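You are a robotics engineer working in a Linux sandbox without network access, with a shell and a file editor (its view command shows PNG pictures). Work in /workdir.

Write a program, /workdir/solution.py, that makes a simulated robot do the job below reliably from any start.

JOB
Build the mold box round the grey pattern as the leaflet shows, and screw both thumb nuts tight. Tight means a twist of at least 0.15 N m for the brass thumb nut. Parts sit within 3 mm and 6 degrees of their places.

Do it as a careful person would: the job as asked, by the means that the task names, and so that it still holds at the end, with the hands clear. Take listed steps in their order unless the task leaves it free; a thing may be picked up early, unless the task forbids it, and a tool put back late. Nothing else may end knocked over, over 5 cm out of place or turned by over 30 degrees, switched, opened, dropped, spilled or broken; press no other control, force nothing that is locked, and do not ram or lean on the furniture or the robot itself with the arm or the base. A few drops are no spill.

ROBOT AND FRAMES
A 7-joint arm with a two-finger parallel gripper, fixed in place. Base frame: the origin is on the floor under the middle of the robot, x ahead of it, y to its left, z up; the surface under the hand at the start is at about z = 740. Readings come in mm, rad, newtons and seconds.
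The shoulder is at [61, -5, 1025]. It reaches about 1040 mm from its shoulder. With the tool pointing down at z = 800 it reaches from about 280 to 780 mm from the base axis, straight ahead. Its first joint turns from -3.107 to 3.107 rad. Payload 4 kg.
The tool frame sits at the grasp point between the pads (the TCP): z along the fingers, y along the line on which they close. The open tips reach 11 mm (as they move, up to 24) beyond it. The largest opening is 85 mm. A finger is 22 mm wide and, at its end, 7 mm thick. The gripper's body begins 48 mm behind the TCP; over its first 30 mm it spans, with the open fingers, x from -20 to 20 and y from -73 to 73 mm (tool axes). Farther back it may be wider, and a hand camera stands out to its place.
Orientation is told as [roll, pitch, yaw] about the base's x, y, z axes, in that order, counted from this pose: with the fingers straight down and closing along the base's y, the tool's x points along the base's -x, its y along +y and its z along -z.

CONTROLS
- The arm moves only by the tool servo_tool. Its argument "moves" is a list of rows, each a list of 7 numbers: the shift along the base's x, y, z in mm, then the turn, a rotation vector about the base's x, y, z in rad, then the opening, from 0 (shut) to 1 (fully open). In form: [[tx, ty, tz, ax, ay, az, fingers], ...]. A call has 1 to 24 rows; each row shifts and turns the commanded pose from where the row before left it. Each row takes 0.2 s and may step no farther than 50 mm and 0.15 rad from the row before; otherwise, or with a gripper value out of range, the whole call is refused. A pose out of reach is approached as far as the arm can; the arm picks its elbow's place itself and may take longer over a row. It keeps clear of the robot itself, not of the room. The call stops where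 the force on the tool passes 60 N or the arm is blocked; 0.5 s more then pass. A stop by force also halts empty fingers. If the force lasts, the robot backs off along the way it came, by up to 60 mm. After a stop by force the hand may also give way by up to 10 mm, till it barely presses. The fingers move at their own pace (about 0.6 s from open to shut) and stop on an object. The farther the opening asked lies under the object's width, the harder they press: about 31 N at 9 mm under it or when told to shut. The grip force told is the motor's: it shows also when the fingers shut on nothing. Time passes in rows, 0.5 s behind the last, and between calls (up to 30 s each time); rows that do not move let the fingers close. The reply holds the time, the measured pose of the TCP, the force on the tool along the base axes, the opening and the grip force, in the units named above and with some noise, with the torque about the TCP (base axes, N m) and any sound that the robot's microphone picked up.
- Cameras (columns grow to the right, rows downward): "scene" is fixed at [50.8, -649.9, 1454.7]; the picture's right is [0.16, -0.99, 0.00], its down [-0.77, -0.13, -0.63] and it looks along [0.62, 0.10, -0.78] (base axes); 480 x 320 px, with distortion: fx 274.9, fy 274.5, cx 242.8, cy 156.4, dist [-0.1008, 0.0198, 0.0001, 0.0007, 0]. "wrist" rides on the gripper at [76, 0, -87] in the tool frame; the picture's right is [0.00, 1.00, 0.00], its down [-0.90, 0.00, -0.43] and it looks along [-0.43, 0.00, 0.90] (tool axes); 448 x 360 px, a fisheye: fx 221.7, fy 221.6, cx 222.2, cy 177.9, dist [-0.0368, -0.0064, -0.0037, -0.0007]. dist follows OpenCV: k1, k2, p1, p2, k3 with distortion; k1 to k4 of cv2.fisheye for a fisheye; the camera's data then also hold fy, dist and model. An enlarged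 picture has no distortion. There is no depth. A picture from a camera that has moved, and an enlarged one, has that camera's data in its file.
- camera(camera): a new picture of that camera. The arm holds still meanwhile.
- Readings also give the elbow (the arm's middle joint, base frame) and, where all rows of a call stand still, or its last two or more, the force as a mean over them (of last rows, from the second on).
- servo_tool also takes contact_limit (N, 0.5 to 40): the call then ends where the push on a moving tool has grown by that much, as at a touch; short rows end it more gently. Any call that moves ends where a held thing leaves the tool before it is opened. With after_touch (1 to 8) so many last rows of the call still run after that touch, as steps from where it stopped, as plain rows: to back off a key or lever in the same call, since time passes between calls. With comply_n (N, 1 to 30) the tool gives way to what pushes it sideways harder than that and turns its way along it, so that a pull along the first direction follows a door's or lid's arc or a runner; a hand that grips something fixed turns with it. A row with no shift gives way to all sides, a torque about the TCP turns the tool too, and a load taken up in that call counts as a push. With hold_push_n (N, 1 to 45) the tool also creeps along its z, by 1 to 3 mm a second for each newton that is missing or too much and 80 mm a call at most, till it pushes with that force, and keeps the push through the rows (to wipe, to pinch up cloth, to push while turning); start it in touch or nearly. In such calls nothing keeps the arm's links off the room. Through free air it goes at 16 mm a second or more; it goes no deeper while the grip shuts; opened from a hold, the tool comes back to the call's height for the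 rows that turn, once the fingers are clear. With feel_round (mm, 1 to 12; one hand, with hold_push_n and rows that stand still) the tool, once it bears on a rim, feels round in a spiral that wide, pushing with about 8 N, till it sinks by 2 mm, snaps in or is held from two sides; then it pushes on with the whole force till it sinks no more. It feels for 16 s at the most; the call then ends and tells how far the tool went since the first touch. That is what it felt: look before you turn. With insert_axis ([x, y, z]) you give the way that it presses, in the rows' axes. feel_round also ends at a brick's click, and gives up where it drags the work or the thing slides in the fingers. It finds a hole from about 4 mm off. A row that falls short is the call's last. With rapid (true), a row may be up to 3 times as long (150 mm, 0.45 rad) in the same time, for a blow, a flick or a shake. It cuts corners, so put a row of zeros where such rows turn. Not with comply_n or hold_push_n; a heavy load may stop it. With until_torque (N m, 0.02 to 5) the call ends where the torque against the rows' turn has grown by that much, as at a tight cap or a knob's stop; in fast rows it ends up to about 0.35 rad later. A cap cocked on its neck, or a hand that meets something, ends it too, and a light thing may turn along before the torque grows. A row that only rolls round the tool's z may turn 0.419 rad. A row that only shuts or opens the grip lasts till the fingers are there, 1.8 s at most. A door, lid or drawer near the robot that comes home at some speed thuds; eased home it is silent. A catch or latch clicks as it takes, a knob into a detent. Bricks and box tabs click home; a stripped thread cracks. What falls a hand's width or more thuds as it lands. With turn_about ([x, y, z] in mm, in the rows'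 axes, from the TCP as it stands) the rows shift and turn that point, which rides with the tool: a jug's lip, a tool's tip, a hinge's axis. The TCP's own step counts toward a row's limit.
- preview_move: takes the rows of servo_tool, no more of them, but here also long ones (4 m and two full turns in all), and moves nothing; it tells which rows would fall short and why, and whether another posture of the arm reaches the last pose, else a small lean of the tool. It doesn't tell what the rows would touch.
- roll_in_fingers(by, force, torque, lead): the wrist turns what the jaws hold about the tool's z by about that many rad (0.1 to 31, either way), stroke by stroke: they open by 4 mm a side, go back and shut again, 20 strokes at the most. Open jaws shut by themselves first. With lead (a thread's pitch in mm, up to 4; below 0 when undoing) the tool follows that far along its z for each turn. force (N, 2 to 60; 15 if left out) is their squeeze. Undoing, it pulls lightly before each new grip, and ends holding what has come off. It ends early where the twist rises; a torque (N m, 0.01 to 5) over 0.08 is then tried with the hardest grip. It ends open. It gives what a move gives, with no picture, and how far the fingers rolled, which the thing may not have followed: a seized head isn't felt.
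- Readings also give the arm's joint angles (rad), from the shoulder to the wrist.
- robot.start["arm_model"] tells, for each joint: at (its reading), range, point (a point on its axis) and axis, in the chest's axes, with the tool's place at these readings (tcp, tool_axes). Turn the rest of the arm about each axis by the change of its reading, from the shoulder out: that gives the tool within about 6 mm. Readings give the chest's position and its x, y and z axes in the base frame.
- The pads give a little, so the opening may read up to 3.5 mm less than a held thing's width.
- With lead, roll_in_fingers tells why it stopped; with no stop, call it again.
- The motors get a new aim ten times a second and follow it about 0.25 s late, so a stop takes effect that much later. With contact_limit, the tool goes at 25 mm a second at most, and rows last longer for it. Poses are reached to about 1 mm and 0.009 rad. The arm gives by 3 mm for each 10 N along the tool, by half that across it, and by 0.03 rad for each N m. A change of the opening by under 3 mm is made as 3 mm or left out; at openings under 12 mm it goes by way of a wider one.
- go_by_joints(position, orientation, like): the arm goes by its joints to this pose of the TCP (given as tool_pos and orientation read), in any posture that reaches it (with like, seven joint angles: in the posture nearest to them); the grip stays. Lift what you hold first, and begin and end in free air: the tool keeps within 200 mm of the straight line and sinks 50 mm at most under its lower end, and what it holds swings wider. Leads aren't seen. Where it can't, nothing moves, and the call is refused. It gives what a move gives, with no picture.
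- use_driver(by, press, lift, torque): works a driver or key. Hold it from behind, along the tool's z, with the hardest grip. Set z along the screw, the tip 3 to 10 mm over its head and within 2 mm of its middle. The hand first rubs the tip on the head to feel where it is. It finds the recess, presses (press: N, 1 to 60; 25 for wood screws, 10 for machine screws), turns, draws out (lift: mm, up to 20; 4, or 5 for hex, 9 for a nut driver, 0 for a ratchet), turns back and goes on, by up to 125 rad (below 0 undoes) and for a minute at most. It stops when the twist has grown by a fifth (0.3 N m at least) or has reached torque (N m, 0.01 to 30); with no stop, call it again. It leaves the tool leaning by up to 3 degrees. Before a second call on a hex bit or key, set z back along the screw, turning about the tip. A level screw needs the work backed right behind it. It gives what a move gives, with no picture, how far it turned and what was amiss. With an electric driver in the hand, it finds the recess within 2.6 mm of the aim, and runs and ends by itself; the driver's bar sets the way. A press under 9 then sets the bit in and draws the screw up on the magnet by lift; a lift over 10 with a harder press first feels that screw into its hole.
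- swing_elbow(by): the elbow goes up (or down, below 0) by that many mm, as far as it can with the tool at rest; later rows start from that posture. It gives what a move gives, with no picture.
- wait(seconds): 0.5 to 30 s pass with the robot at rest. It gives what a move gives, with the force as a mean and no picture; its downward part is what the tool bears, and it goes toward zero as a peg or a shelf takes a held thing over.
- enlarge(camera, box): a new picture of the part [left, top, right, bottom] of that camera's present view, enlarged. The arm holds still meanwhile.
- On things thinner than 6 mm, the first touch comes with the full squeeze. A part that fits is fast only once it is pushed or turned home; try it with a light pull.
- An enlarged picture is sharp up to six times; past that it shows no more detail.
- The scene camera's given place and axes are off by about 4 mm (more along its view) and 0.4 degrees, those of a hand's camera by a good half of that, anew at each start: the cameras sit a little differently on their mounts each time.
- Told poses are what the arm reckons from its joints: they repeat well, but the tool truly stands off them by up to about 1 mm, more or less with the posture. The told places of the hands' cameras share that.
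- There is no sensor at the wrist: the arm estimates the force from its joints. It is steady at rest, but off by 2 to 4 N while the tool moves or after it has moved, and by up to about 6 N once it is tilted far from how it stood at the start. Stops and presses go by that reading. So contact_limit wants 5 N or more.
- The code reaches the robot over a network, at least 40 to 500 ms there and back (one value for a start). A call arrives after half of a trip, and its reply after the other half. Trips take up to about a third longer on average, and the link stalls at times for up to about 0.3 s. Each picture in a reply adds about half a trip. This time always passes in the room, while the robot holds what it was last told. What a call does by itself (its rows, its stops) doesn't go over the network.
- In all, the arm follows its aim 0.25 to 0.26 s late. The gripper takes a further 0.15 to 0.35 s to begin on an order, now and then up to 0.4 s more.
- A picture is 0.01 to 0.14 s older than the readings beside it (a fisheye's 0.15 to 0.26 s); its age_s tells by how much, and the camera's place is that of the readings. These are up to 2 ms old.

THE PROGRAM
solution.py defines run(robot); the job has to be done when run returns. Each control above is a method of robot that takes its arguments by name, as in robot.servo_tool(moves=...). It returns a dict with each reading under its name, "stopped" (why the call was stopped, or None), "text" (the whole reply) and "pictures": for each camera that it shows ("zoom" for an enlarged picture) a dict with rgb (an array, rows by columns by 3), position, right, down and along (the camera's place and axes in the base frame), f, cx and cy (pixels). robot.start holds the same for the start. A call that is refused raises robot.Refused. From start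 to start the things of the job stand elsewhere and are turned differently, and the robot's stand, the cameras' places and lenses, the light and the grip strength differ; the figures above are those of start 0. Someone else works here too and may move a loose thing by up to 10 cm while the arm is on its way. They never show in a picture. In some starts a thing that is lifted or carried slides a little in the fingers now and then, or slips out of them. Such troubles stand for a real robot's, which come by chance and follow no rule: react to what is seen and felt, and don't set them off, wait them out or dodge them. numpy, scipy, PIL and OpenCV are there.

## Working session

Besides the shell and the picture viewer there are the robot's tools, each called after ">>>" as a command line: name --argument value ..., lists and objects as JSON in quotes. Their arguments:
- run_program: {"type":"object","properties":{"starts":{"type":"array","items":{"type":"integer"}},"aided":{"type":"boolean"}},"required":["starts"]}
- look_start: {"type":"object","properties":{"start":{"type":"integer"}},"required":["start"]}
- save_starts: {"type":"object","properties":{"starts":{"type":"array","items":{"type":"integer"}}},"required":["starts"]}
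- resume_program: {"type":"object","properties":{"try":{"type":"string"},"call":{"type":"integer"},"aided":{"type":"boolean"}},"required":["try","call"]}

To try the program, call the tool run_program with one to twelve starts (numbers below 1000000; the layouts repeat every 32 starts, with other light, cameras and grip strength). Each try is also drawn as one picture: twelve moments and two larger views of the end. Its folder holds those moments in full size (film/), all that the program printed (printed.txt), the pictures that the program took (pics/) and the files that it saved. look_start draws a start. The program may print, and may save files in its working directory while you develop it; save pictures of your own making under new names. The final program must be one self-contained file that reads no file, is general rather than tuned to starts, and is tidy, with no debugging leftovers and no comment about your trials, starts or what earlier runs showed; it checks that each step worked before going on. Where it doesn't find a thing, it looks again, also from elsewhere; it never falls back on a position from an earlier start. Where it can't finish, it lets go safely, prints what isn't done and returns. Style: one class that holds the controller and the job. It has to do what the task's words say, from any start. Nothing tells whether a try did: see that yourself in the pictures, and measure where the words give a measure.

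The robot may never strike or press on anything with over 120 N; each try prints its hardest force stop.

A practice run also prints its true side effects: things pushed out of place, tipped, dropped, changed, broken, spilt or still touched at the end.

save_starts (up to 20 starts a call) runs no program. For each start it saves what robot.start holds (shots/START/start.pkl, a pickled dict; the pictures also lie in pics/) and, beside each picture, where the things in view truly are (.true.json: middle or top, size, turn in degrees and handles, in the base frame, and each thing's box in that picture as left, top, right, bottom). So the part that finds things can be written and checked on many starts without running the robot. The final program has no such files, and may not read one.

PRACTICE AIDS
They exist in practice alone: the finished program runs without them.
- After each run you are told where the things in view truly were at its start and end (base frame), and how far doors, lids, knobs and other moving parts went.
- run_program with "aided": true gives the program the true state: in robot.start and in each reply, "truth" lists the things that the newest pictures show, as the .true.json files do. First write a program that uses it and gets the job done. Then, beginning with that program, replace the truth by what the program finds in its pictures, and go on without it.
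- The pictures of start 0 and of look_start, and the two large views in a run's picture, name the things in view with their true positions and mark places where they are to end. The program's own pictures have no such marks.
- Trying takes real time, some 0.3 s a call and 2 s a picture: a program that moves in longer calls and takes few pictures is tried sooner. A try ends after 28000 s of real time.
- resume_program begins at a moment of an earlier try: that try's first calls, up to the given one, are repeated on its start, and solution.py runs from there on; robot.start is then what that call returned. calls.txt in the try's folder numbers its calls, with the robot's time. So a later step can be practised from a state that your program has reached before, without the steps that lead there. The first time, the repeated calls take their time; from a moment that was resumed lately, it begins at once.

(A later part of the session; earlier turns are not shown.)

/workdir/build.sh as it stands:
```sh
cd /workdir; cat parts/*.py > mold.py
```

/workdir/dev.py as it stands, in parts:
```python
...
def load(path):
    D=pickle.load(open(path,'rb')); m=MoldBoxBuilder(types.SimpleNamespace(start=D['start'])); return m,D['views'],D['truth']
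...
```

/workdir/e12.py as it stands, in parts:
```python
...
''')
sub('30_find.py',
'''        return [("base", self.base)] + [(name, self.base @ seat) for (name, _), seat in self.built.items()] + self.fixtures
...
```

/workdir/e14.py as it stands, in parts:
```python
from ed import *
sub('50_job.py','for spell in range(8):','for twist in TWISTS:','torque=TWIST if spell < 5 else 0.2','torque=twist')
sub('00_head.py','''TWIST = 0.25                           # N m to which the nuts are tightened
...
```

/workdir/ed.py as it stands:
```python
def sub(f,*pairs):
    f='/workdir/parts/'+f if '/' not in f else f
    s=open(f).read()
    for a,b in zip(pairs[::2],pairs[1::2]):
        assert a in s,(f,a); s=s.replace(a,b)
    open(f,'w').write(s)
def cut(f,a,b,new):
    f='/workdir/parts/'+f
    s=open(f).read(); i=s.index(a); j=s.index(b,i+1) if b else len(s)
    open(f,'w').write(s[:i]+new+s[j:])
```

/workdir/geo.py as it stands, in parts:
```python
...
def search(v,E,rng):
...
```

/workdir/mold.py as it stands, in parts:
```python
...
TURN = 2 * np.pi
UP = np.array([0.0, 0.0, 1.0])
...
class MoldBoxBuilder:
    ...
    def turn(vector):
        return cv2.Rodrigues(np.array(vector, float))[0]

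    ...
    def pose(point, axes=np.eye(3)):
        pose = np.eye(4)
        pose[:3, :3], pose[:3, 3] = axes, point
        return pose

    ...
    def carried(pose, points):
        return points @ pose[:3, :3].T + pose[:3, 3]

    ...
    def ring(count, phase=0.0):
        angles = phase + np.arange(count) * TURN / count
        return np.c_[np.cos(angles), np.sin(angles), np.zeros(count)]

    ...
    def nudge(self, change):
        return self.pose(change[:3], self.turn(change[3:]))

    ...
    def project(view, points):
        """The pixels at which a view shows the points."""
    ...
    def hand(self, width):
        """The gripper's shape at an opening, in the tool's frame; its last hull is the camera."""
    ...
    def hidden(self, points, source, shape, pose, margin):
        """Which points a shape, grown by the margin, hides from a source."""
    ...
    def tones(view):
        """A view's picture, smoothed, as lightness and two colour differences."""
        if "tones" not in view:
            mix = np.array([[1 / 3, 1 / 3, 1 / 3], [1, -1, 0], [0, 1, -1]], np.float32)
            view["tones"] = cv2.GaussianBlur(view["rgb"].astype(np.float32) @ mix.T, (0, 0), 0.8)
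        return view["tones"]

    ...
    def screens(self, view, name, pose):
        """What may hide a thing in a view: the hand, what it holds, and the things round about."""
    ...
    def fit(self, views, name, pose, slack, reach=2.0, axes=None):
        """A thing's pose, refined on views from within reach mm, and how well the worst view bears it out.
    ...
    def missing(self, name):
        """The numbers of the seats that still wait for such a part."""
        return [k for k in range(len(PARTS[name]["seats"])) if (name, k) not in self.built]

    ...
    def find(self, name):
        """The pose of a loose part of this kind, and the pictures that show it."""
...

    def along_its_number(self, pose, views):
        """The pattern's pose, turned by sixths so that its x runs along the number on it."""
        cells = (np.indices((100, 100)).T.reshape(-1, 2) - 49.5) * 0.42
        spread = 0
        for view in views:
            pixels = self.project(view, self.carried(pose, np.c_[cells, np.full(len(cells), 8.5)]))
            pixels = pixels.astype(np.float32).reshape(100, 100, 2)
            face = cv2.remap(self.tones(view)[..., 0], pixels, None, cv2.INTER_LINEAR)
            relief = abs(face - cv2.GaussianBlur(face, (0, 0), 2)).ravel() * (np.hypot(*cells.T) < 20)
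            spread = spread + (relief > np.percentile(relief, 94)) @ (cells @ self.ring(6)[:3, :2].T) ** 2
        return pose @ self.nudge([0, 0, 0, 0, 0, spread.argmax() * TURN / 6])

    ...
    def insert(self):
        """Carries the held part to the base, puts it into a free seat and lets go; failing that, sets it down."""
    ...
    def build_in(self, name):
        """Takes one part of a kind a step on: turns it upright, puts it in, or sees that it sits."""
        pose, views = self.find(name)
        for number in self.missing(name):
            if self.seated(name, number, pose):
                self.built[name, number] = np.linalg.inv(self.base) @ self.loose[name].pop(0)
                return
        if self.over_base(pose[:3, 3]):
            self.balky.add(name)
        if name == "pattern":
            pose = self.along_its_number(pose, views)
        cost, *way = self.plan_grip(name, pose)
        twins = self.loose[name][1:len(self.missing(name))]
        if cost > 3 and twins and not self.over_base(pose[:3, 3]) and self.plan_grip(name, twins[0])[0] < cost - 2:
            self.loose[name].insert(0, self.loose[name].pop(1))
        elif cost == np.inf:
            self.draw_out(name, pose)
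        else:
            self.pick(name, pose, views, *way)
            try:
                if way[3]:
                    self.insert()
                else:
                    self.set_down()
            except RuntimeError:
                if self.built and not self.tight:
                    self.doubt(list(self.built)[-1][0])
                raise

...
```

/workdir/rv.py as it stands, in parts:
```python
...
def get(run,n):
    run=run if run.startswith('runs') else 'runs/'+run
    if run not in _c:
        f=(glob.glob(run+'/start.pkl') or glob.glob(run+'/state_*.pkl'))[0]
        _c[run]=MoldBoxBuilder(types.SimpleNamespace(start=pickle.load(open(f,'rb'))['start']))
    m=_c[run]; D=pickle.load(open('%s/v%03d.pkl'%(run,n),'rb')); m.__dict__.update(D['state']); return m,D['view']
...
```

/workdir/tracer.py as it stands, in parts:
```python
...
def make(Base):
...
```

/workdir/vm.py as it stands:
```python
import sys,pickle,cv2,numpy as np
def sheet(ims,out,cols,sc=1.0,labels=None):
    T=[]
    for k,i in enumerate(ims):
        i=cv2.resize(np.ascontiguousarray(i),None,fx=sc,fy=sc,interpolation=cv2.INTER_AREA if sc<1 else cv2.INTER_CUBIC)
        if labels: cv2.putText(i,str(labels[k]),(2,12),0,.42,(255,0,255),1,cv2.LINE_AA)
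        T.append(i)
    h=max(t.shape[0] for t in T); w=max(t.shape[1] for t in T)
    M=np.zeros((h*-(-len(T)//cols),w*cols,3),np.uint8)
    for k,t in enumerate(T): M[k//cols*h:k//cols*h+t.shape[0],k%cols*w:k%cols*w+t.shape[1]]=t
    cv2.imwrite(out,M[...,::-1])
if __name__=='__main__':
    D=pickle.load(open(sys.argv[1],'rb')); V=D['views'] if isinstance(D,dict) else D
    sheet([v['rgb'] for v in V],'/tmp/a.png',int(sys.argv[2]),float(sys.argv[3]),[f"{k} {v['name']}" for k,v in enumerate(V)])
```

View /tmp/b.png

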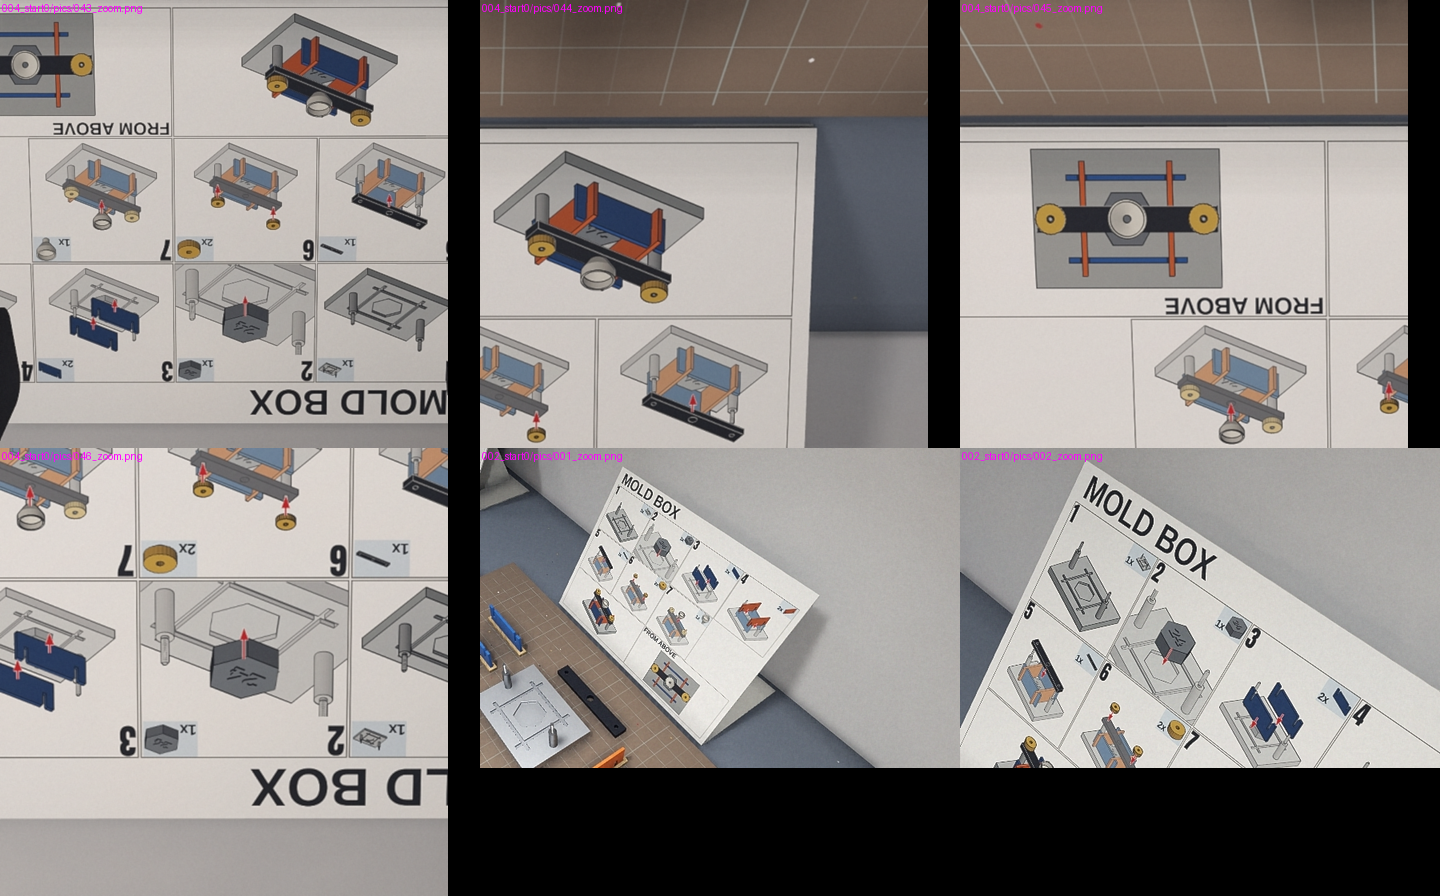

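```bash
cd /workdir; cat rv.py | head -30; cat > t34.py <<'E'
import glob,re,pickle,types,numpy as np,cv2,sys
from mold import *
def spread(b,pose,views,mask):
    cells=(np.indices((100,100)).T.reshape(-1,2)-49.5)*0.42
    out=0;hid=[]
    for view in views:
        pts=b.carried(pose,np.c_[cells,np.full(len(cells),8.5)])
        pixels=b.project(view,pts).astype(np.float32).reshape(100,100,2)
        face=cv2.remap(b.tones(view)[...,0],pixels,None,cv2.INTER_LINEAR)
        relief=abs(face-cv2.GaussianBlur(face,(0,0),2)).ravel()*(np.hypot(*cells.T)<20)
        h=b.hidden(pts,view['eye'][:3,3],dict(hulls=b.hand(view['width'])['hulls'][:-1]),view['tool'],2.5)
        hid.append((h*(np.hypot(*cells.T)<20)).mean())
        if mask: relief=relief*~h
        out=out+(relief>np.percentile(relief,94))@(cells@b.ring(6)[:3,:2].T)**2
    return out/out.max(),hid
for f in sorted(glob.glob('runs/0[23]*/log.txt')):
    d=f[:-8]
    if int(d[5:8])<22: continue
    for l in open(f):
        m=re.search(r'examine pattern \[(\d+), (\d+)\] (onbase )?\[(.*?)\] t([\d.]+) y([\d.-]+)',l)
        if not m or float(m[5])>25: continue
        try:
            D=[pickle.load(open('%s/v%03d.pkl'%(d,int(m[k])),'rb')) for k in (1,2)]
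            st=pickle.load(open(d+'/start.pkl','rb'))['start']
        except Exception as e: continue
        b=MoldBoxBuilder(types.SimpleNamespace(start=st)); b.__dict__.update({k:v for k,v in D[1]['state'].items()})
        P=b.pose([float(x) for x in m[4].split()],b.turn(UP*np.radians(float(m[6]))))
        if m[3]: P=b.base@P
        views=[x['view'] for x in D]
        P=b.fit(views,'pattern',P,[2,2,2,.2,.2,.05])[0]
        T=[t for t in views[1].get('truth') or [] if 'pattern' in t['name']]
        ref=T[0]['yaw'] if T else (np.degrees(np.arctan2(b.base[1,0],b.base[0,0])) if m[3] else None)
        y=np.degrees(np.arctan2(P[1,0],P[0,0]))
        o=[]
        for mask in (0,1):
            s,hid=spread(b,P,views,mask); k=s.argmax()
            e=None if ref is None else round(((y+60*k-ref)+90)%180-90)
            o.append('%s %.2f%s'%(e,np.sort(s)[1],' BAD' if e and abs(e)>20 else ''))
        print(d[5:],'base' if m[3] else '    ','w%.0f'%views[0]['width'],np.round(hid,2),o)
E
OMP_NUM_THREADS=1 python t34.py
```

```text
"""dev: restore a logged view"""
import pickle,glob,types,sys
from mold import *
from vm import sheet
from dev import draw
np.set_printoptions(precision=2,suppress=True,linewidth=200)
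_c={}
def get(run,n):
    run=run if run.startswith('runs') else 'runs/'+run
    if run not in _c:
        f=(glob.glob(run+'/start.pkl') or glob.glob(run+'/state_*.pkl'))[0]
        _c[run]=MoldBoxBuilder(types.SimpleNamespace(start=pickle.load(open(f,'rb'))['start']))
    m=_c[run]; D=pickle.load(open('%s/v%03d.pkl'%(run,n),'rb')); m.__dict__.update(D['state']); return m,D['view']
def over(m,v,sc=1,extra=()):
    items=[(n,p,m.screens(v,n,p)) for n,p in m.fixed_things()+list(extra)]
    if v['held']: items.append((v['held'][0],v['tool']@v['held'][1],m.screens(v,v['held'][0],v['tool']@v['held'][1])))
    return draw(m,v,items,sc)
def ps(P): return None if P is None else '%s t%.1f y%.1f'%(P[:3,3].round(2),np.degrees(np.arccos(np.clip(P[2,2],-1,1))),np.degrees(np.arctan2(P[1,0],P[0,0])))
if __name__=='__main__':
    run=sys.argv[1]; ims=[]; L=[]
    for a in sys.argv[4:]:
        m,v=get(run,int(a.rstrip('r'))); ims.append(v['rgb'] if a.endswith('r') else over(m,v)); L.append(a)
    sheet(ims,'/tmp/a.png',int(sys.argv[2]),float(sys.argv[3]),L)
022_start64      w85 [0. 0.] ['3 0.55', '3 0.55']
022_start64      w20 [0.02 0.  ] ['0 0.57', '0 0.57']
022_start64      w20 [0.01 0.  ] ['0 0.56', '0 0.56']
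022_start64 base w58 [0. 0.] ['0 0.61', '0 0.61']
022_start65      w85 [0. 0.] ['0 0.70', '0 0.70']
022_start65      w23 [0.17 0.  ] ['-60 0.83 BAD', '0 0.66']
022_start65 base w58 [0. 0.] ['0 0.63', '0 0.63']
022_start65 base w20 [0. 0.] ['0 0.65', '0 0.65']
022_start68      w85 [0. 0.] ['0 0.65', '0 0.65']
022_start68 base w58 [0. 0.] ['0 0.59', '0 0.59']
022_start68 base w20 [0. 0.] ['0 0.58', '0 0.58']
022_start69      w85 [0. 0.] ['0 0.68', '0 0.68']
022_start69 base w58 [0. 0.] ['0 0.63', '0 0.63']
022_start69 base w20 [0. 0.] ['0 0.62', '0 0.62']
022_start71      w85 [0. 0.] ['0 0.65', '0 0.65']
022_start71      w20 [0. 0.] ['0 0.70', '0 0.70']
022_start71 base w58 [0. 0.] ['0 0.70', '0 0.70']
022_start71 base w20 [0.01 0.01] ['0 0.68', '0 0.68']
022_start72      w85 [0. 0.] ['0 0.65', '0 0.65']
022_start72      w20 [0.07 0.  ] ['1 0.69', '1 0.69']
022_start72      w20 [0.08 0.  ] ['0 0.64', '0 0.64']
022_start72 base w58 [0. 0.] ['0 0.68', '0 0.68']
022_start76      w85 [0. 0.] ['0 0.62', '0 0.62']
022_start76      w20 [0. 0.] ['-1 0.64', '-1 0.64']
022_start76 base w58 [0. 0.] ['0 0.66', '0 0.66']
022_start76 base w20 [0. 0.] ['0 0.60', '0 0.60']
022_start77      w85 [0. 0.] ['0 0.59', '0 0.59']
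022_start77 base w58 [0. 0.] ['0 0.67', '0 0.67']
022_start77 base w20 [0. 0.] ['0 0.58', '0 0.58']
025_start102      w85 [0. 0.] ['0 0.64', '0 0.64']
025_start102      w20 [0. 0.] ['0 0.62', '0 0.62']
025_start102      w40 [0. 0.] ['-1 0.97', '-1 0.97']
025_start102 base w58 [0. 0.] ['-60 0.92 BAD', '-60 0.92 BAD']
025_start106      w85 [0. 0.] ['0 0.67', '0 0.67']
025_start106 base w58 [0. 0.] ['0 0.65', '0 0.65']
025_start106 base w20 [0. 0.] ['0 0.73', '0 0.73']
025_start107      w85 [0. 0.] ['0 0.67', '0 0.67']
025_start107      w20 [0.03 0.  ] ['0 0.68', '0 0.68']
025_start107 base w58 [0. 0.] ['0 0.66', '0 0.66']
025_start72      w85 [0. 0.] ['0 0.65', '0 0.65']
025_start72      w20 [0.09 0.  ] ['0 0.64', '0 0.67']
025_start72 base w58 [0. 0.] ['0 0.63', '0 0.63']
025_start76      w85 [0. 0.] ['0 0.64', '0 0.64']
025_start76 base w58 [0. 0.] ['0 0.66', '0 0.66']
025_start76 base w20 [0.01 0.01] ['0 0.59', '0 0.59']
025_start77      w85 [0. 0.] ['0 0.63', '0 0.63']
025_start77 base w58 [0. 0.] ['0 0.66', '0 0.66']
025_start77 base w20 [0. 0.] ['0 0.61', '0 0.61']
025_start98      w85 [0. 0.] ['0 0.67', '0 0.67']
025_start98 base w58 [0. 0.] ['0 0.68', '0 0.68']
025_start99      w85 [0. 0.] ['1 0.64', '1 0.64']
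025_start99 base w58 [0. 0.] ['0 0.68', '0 0.68']
027_start128      w85 [0. 0.] ['None 0.65', 'None 0.65']
027_start128 base w58 [0. 0.] ['1 0.61', '1 0.61']
027_start129      w85 [0. 0.] ['None 0.64', 'None 0.64']
027_start129 base w58 [0. 0.] ['0 0.66', '0 0.66']
027_start131      w85 [0. 0.] ['None 0.66', 'None 0.66']
027_start131 base w58 [0. 0.] ['0 0.69', '0 0.69']
027_start132      w85 [0. 0.] ['None 0.64', 'None 0.64']
027_start132 base w58 [0. 0.] ['0 0.61', '0 0.61']
027_start133      w85 [0. 0.] ['None 0.64', 'None 0.64']
027_start133 base w58 [0. 0.] ['-1 0.60', '-1 0.60']
027_start135      w85 [0. 0.] ['None 0.60', 'None 0.60']
027_start135 base w58 [0. 0.] ['0 0.61', '0 0.61']
027_start136      w85 [0. 0.] ['None 0.61', 'None 0.61']
027_start136 base w58 [0. 0.] ['0 0.63', '0 0.63']
027_start137      w85 [0. 0.] ['None 0.68', 'None 0.68']
027_start137 base w58 [0. 0.] ['0 0.71', '0 0.71']
027_start140      w85 [0. 0.] ['None 0.64', 'None 0.64']
027_start140 base w58 [0. 0.] ['0 0.58', '0 0.58']
027_start140 base w20 [0. 0.] ['0 0.60', '0 0.60']
027_start141      w85 [0. 0.] ['None 0.63', 'None 0.63']
027_start141 base w58 [0. 0.] ['0 0.65', '0 0.65']
027_start142      w85 [0. 0.] ['None 0.66', 'None 0.66']
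027_start142 base w58 [0. 0.] ['0 0.69', '0 0.69']
027_start143      w85 [0. 0.] ['None 0.60', 'None 0.60']
027_start143 base w58 [0. 0.] ['0 0.63', '0 0.63']
031_start17      w85 [0. 0.] ['0 0.66', '0 0.66']
031_start17 base w58 [0. 0.] ['0 0.65', '0 0.65']
031_start49      w85 [0. 0.] ['0 0.65', '0 0.65']
031_start49      w70 [0. 0.] ['0 0.67', '0 0.67']
031_start49 base w58 [0. 0.] ['0 0.66', '0 0.66']
031_start81      w85 [0. 0.] ['0 0.67', '0 0.67']
031_start81 base w58 [0. 0.] ['0 0.65', '0 0.65']
032_start113      w85 [0. 0.] ['0 0.65', '0 0.65']
032_start113 base w58 [0. 0.] ['1 0.62', '1 0.62']
032_start145      w85 [0. 0.] ['0 0.65', '0 0.65']
032_start145 base w58 [0. 0.] ['0 0.61', '0 0.61']
032_start17      w85 [0. 0.] ['0 0.68', '0 0.68']
032_start17      w36 [0. 0.] ['0 0.62', '0 0.62']
032_start17 base w58 [0. 0.] ['0 0.65', '0 0.65']
032_start177      w85 [0. 0.] ['0 0.65', '0 0.65']
032_start177 base w58 [0. 0.] ['0 0.71', '0 0.71']
032_start209      w85 [0. 0.] ['0 0.68', '0 0.68']
032_start209 base w58 [0. 0.] ['0 0.63', '0 0.63']
032_start49      w85 [0. 0.] ['0 0.64', '0 0.64']
032_start49 base w58 [0. 0.] ['0 0.70', '0 0.70']
032_start58      w85 [0. 0.] ['0 0.59', '0 0.59']
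032_start58 base w58 [0. 0.] ['0 0.57', '0 0.57']
032_start59      w85 [0. 0.] ['0 0.63', '0 0.63']
032_start59 base w58 [0. 0.] ['0 0.64', '0 0.64']
```

```bash
cd /workdir; awk '/=== build pattern/{f=1} /=== build blue/{f=0} f' runs/025_start102/log.txt | cut -c1-220; ls runs/025_start102/state*pattern*; python rv.py 025_start102 4 0.7 $(grep 'examine pattern' runs/025_start102/log.txt | sed 's/.*pattern \[\([0-9]*\), \([0-9]*\)\].*/\1r \2r/' | tr '\n' ' ')
```

```text
  25   40 === build pattern 04:06:47
  29   78 examine pattern [11, 12] [ 144.4 -426.1  747.3] t0.0 y14.9 0.79 ERR [ 0.37 -0.14 -0.73] y-0.1 tilt 0 1s
  29   78 plan 0.02 [ 144.4 -426.1  766.7] t180.0 y-105.1 roll 2.68 str -298 48.5 61.5 True grip [ 0.   0.  19.4] t180.0 y120.0 0.2s
  35   88 picked w 48.5 [-0.2  0.  19.6] t179.7 y120.0
  35   88 FAULT slide pattern [-0.   0.  -3.1]
  37   89   stop in row 1: the held thing left the tool; the commande [144.3, -426.6, 784.9] [-0.1, -0.6, 0.1]
  37   90 !!! While trying to put in pattern 1: the pattern slipped out of the fingers.
  37   90 recover
  39   92 === build pattern 04:07:12
  43   98 examine pattern [14, 15] [ 147.  -426.8  747.3] t0.0 y14.9 0.76 ERR [-0.01  0.18 -0.73] y-0.1 tilt 0 1s
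  43   98 plan 0.03 [ 147.  -426.8  766.7] t180.0 y-105.1 roll 2.68 str -296 48.5 61.5 True grip [ 0.   0.  19.4] t180.0 y120.0 0.0s
  49  110 picked w 48.5 [ 0.6  0.  19. ] t179.8 y119.8
  51  111   stop in row 10: the held thing left the tool; the command [104.4, -543.8, 892.9] [0.8, 0.0, 0.1]
  51  113 !!! While trying to put in pattern 1: the pattern slipped out of the fingers.
  51  113 recover
  53  116 === build pattern 04:07:28
  60  129 examine FAILED pattern 19 [ 104. -544.  768.] 0.43 2s
  65  136 base 22 [  70.39 -638.03] 179.96 0.81 ERR [ 0.33 -0.22  0.73] y-0.0 tilt 0
  68  140 base 24 [  70.12 -638.41] 179.93 0.80 ERR [ 0.3  -0.3   0.73] y-0.1 tilt 0
  70  144 examine FAILED pattern 25 [  74. -634.  772.] 0.33 2s
  74  151 examine pattern [26, 27] [ 142.8 -433.7  747.3] t0.0 y1.5 0.78 ERR [-0.24  0.28 -0.73] y-0.5 tilt 180 1s
  74  151 plan 0.02 [ 142.8 -433.7  766.7] t180.0 y-118.5 roll 2.46 str -291 48.5 61.5 True grip [-0.  -0.  19.4] t180.0 y-120.0 0.0s
  80  161 picked w 48.5 [ 1.4  0.  19.4] t180.0 y-120.0
  83  166 grip 29 [ 0.86  0.11 18.57] ax [-19.  -3.] 0.83 ERR [0.04 0.15 1.07] y-0.2 tilt 180
  84  166 base 30 [  70.08 -638.31] 179.94 0.78 ERR [ 0.23 -0.23  0.73] y-0.1 tilt 0
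  87  173 grip 31 [ 0.86  0.09 18.6 ] ax [-22.  -0.] 0.82 ERR [-0.29  0.57  0.92] y-0.1 tilt 179
  88  173 base 32 [  70.25 -638.21] 179.96 0.81 ERR [ 0.07 -0.32  0.73] y-0.0 tilt 0
  96  183 align 4 [-0.25  0.06 -0.88] 6.5 mrad roll 2.61 str -86
  97  183   stop touch [70.4, -637.9, 791.6] [0.0, -2.5, -0.1]
  97  185 lower True pattern [-0.15 -0.04  3.52]
  99  187 === build pattern 04:08:29
 102  189 base 34 [  70.14 -638.32] 179.93 0.77 ERR [ 0.15 -0.31  0.73] y-0.1 tilt 0
 104  193 examine pattern [33, 35] onbase [-0.8 -0.3  4.3] t1.2 y-179.7 0.74 ERR [-0.11  0.19 -0.47] y0.3 tilt 180 1s
runs/025_start102/state_25_pattern.pkl
runs/025_start102/state_39_pattern.pkl
runs/025_start102/state_53_pattern.pkl
runs/025_start102/state_99_pattern.pkl
```

View /tmp/a.png

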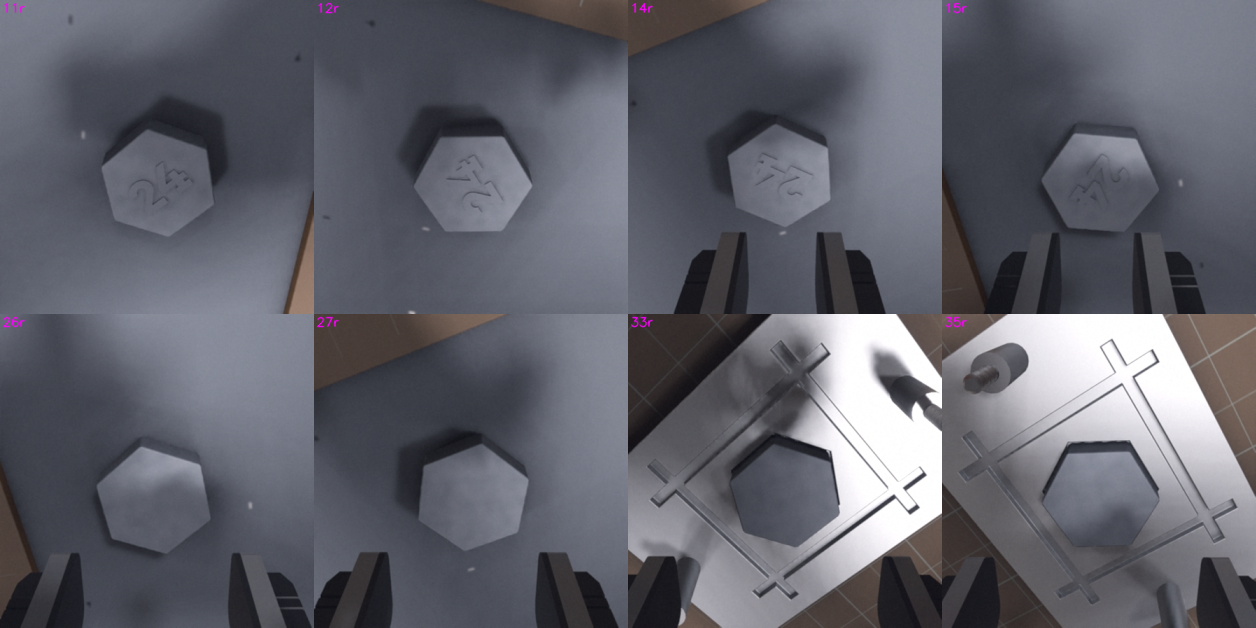

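```bash
cd /workdir; cat > /tmp/e4.py <<'E'
import sys; sys.path.insert(0,'/workdir')
from ed import *
cut('30_find.py','    def along_its_number(',None,
'''    def along_its_number(self, pose, views, expected):
        """The pattern's pose, with its z on the side of its number and its x along that.

        Where it stands on edge, its faces cannot be made out, and it is taken to face as expected."""
        turned_over = self.nudge([0, 0, 0, np.pi, 0, 0])
        on_edge = abs(pose[2, 2]) < 0.7
        if pose[:3, 2] @ (expected[0][:3, 2] if on_edge and expected else UP) < 0:
            pose = pose @ turned_over
        if on_edge:
            return pose
        cells = (np.indices((100, 100)).T.reshape(-1, 2) - 49.5) * 0.42
        points = self.carried(pose, np.c_[cells, np.full(len(cells), 8.5)])
        spread = 0
        for view in views:
            pixels = self.project(view, points).astype(np.float32).reshape(100, 100, 2)
            face = cv2.remap(self.tones(view)[..., 0], pixels, None, cv2.INTER_LINEAR)
            hand, tool, _ = self.screens(view, "pattern", pose)[0]
            shown = (np.hypot(*cells.T) < 20) & ~self.hidden(points, view["eye"][:3, 3], hand, tool, 2.5)
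            relief = abs(face - cv2.GaussianBlur(face, (0, 0), 2)).ravel() * shown
            spread = spread + (relief > np.percentile(relief, 94)) @ (cells @ self.ring(6)[:3, :2].T) ** 2
        if "pattern" in self.astray and np.median(spread) > 0.83 * spread.max():
            return pose @ turned_over
        return pose @ self.nudge([0, 0, 0, 0, 0, spread.argmax() * TURN / 6])
''')
sub('50_job.py',
'''        pose, views = self.find(name)
''',
'''        expected = self.loose[name][:1]
        pose, views = self.find(name)
        if name == "pattern":
            pose = self.loose[name][0] = self.along_its_number(pose, views, expected)
''',
'''        if name == "pattern":
            pose = self.along_its_number(pose, views)
''','')
E
python /tmp/e4.py; sh build.sh; awk 'length>120' mold.py
cat > solution.py <<'E'
import sys; sys.path.insert(0,'/workdir')
import tracer
from mold import *
def run(robot):
    T=tracer.make(MoldBoxBuilder)
    class S(T):
        def undone(s): return super().undone()[:len(s.missing('pattern'))]
    S(robot,'/workdir/runs/025_start102/state_53_pattern.pkl').run()
E
sed -n 50,55p runs/025_start102/calls.txt
```

```text
50 111.1 s servo_tool
51 113.4 s servo_tool
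52 115.0 s servo_tool
53 116.4 s servo_tool
54 117.8 s servo_tool
55 117.9 s enlarge
```

>>> resume_program --try "025_start102" --call 53 --aided true

```text
start 102: the program ran to its end; ended at 267 s after 89 calls; force stops 0; side effects: none; picture: runs/034_start102/film.png
truly, at the start (base frame, mm): grooved mold base middle [70.0, -638.0, 789.0], turned -180.0 degrees; grey hexagon pattern middle [144.0, -426.0, 748.0], turned -45.0 degrees; blue mold wall middle [260.0, -638.0, 771.0], turned -180.0 degrees; orange mold wall middle [-85.0, -663.0, 771.0], turned -90.0 degrees; blue mold wall middle [260.0, -703.0, 771.0], turned -180.0 degrees; orange mold wall middle [-147.0, -663.0, 771.0], turned -90.0 degrees; black clamp bar middle [25.0, -791.0, 754.0], turned 1.0 degrees; white pouring cone middle [-53.0, -461.0, 758.0], turned 61.0 degrees; brass thumb nut middle [322.0, -571.0, 756.0], turned 90.0 degrees; brass thumb nut middle [-108.0, -544.0, 756.0], turned -167.0 degrees; small red hexagon middle [530.0, -563.0, 748.0], turned -180.0 degrees; brown project board middle [70.0, -668.0, 750.0], turned -180.0 degrees; black packet middle [524.0, -653.0, 749.0], turned -177.0 degrees
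truly, at the end (base frame, mm): grooved mold base middle [70.0, -638.0, 789.0], turned -180.0 degrees; grey hexagon pattern middle [70.0, -639.0, 769.0], turned -180.0 degrees; blue mold wall middle [260.0, -638.0, 771.0], turned -180.0 degrees; orange mold wall middle [-85.0, -663.0, 771.0], turned -90.0 degrees; blue mold wall middle [260.0, -703.0, 771.0], turned -180.0 degrees; orange mold wall middle [-147.0, -663.0, 771.0], turned -90.0 degrees; black clamp bar middle [25.0, -791.0, 754.0], turned 1.0 degrees; white pouring cone middle [-53.0, -461.0, 758.0], turned 61.0 degrees; brass thumb nut middle [322.0, -571.0, 756.0], turned 90.0 degrees; brass thumb nut middle [-108.0, -544.0, 756.0], turned -167.0 degrees; brown project board middle [70.0, -668.0, 750.0], turned -180.0 degrees; leaflet middle [70.0, -940.0, 873.0], turned -180.0 degrees
The mold box is built and both nuts are tight.
```

```bash
cd /workdir; cut -c1-230 runs/034_start102/log.txt;  python rv.py 034_start102 5 0.55 $(grep 'examine pattern' runs/034_start102/log.txt | sed 's/.*pattern \[\([0-9]*\), \([0-9]*\)\].*/\1r \2r/' | tr '\n' ' ')
```

```text
   0  116 === build pattern 15:59:31
   7  130 examine FAILED pattern 3 [ 104. -544.  768.] 0.55 2s
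  12  136 base 6 [  70.5 -638.1] 179.98 0.81 ERR [ 0.45 -0.23  0.74] y-0.0 tilt 0
  15  140 base 8 [  70.36 -638.03] 179.94 0.80 ERR [-0.15 -0.33  0.73] y-0.1 tilt 0
  17  144 examine FAILED pattern 9 [  74. -634.  772.] 0.54 1s
  21  151 examine pattern [10, 11] [ 142.8 -433.8  747.3] t0.0 y1.5 0.77 ERR [-0.22  0.23 -0.73] y-0.5 tilt 180 1s
  22  151 plan 7.29 [ 135.6 -429.9  760.6] t126.0 y-28.5 roll 4.65 str -383 56 69 False grip [-6.   0.  14.5] t54.0 y-44.5 0.6s
  28  162   stop touch [135.6, -430.5, 758.7] [-0.8, -0.8, 0.6]
  31  168 picked w 56.0 [-6.1  0.  14.4] t53.9 y-44.6
  32  168 plan 4.28 [ 129.1 -426.8  767.5] t125.2 y-28.5 roll 4.68 str -384 56 69 False grip [ 5.5  0.  15. ] t144.0 y-144.5 0.2s
  33  168 rest at [ 142.6 -434.1  763.4] t90.0 y61.5 1.4s
  35  175 grip 13 [-4.89  0.06 13.77] ax [-817.    0.] 0.82 ERR [ 0.2   0.68 -0.17] y2.7 tilt 90
  37  178   stop touch [152.6, -440.5, 772.5] [1.5, -0.7, -0.6]
  39  183 === build pattern 16:00:15
  43  190 examine pattern [14, 15] [ 142.3 -434.7  764.4] t89.9 y61.9 0.62 ERR [0.27 0.35 0.44] y-0.1 tilt 90 1s
  44  190 plan 4.30 [ 128.7 -427.5  768.8] t125.9 y-28.5 roll 4.68 str -380 56 69 False grip [ 5.5 -0.  15. ] t144.0 y-144.5 0.2s
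  50  203 picked w 56.0 [ 5.9 -0.  15. ] t143.8 y-144.6
  50  203 plan 0.04 [ 142.1 -435.7  766.7] t180.0 y-118.4 roll 2.46 str -289 48.5 61.5 True grip [ 0.   0.  19.4] t180.0 y120.0 0.1s
  51  203 rest at [ 142.1 -435.7  747.3] t0.0 y121.6 1.4s
  53  210 grip 17 [ 5.42  0.04 15.4 ] ax [-583.  -12.] 0.88 ERR [0.27 0.16 0.3 ] y0.4 tilt 1
  55  213   stop touch [146.0, -439.0, 763.7] [0.4, -1.1, -0.2]
  57  218 === build pattern 16:00:39
  61  225 examine pattern [18, 19] [ 142.2 -437.   747.3] t0.0 y2.0 0.71 ERR [ 0.16  0.   -0.73] y-0.0 tilt 0 1s
  61  225 plan 0.03 [ 142.2 -437.   766.7] t180.0 y-118.0 roll 2.47 str -288 48.5 61.5 True grip [ 0.   0.  19.4] t180.0 y-120.0 0.0s
  67  235 picked w 48.5 [-1.7  0.  19.1] t179.6 y-120.1
  70  240 grip 21 [-2.24  0.07 18.59] ax [-22.   1.] 0.83 ERR [-0.22 -0.01  0.57] y-0.2 tilt 0
  71  240 base 22 [  70.23 -638.3 ] 179.92 0.78 ERR [ 0.15 -0.35  0.73] y-0.1 tilt 0
  74  247 grip 23 [-2.01  0.09 18.31] ax [-29.   3.] 0.80 ERR [-0.31 -0.18  0.26] y-0.1 tilt 1
  75  247 base 24 [  70.18 -638.11] 179.94 0.79 ERR [ 0.02 -0.21  0.73] y-0.1 tilt 0
  79  253 align 2 [-0.23 -0.02 -0.01] 3.1 mrad roll 2.61 str -82
  80  253   stop touch [68.8, -640.5, 787.7] [0.5, -1.3, 0.1]
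  80  255 lower True pattern [-0.23 -0.12 -0.01]
  82  258 === build pattern 16:01:11
  85  260 base 26 [  70.49 -638.04] 179.95 0.78 ERR [-0.29 -0.4   0.73] y-0.1 tilt 0
  87  264 examine pattern [25, 27] onbase [0.5 0.7 5.6] t1.1 y179.8 0.76 ERR [-0.24  0.2   0.89] y-0.2 tilt 0 1s
  89  267 !!! The mold box is built and both nuts are tight.
```

View /tmp/a.png

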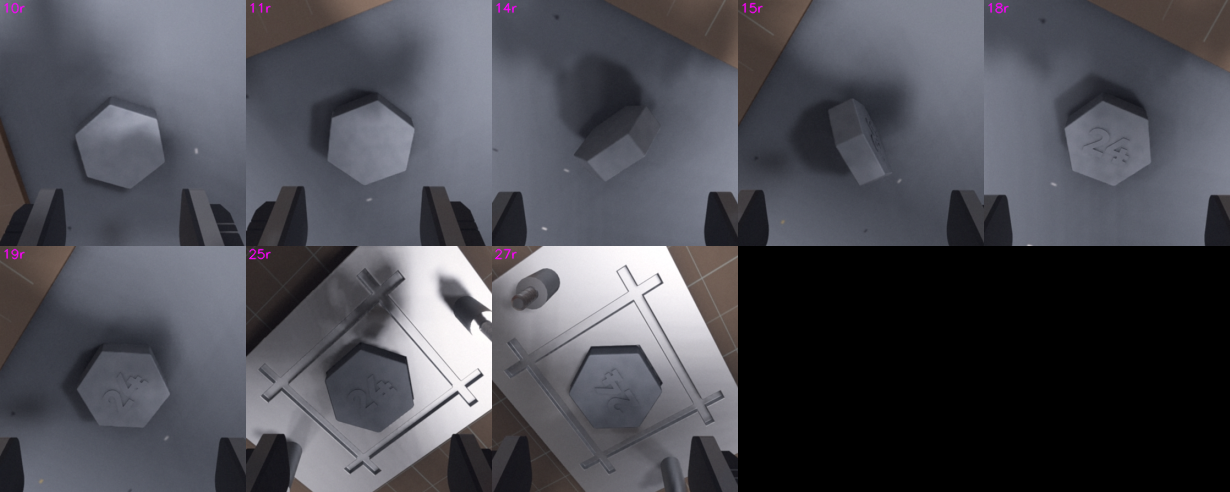

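```bash
cd /workdir; sh build.sh; cp mold.py solution.py; rm -rf parts_v9; cp -r parts parts_v9; python -c "import solution"; grep -n "open(\|pickle\|truth\|/workdir" solution.py
```

```text
(no output)
```

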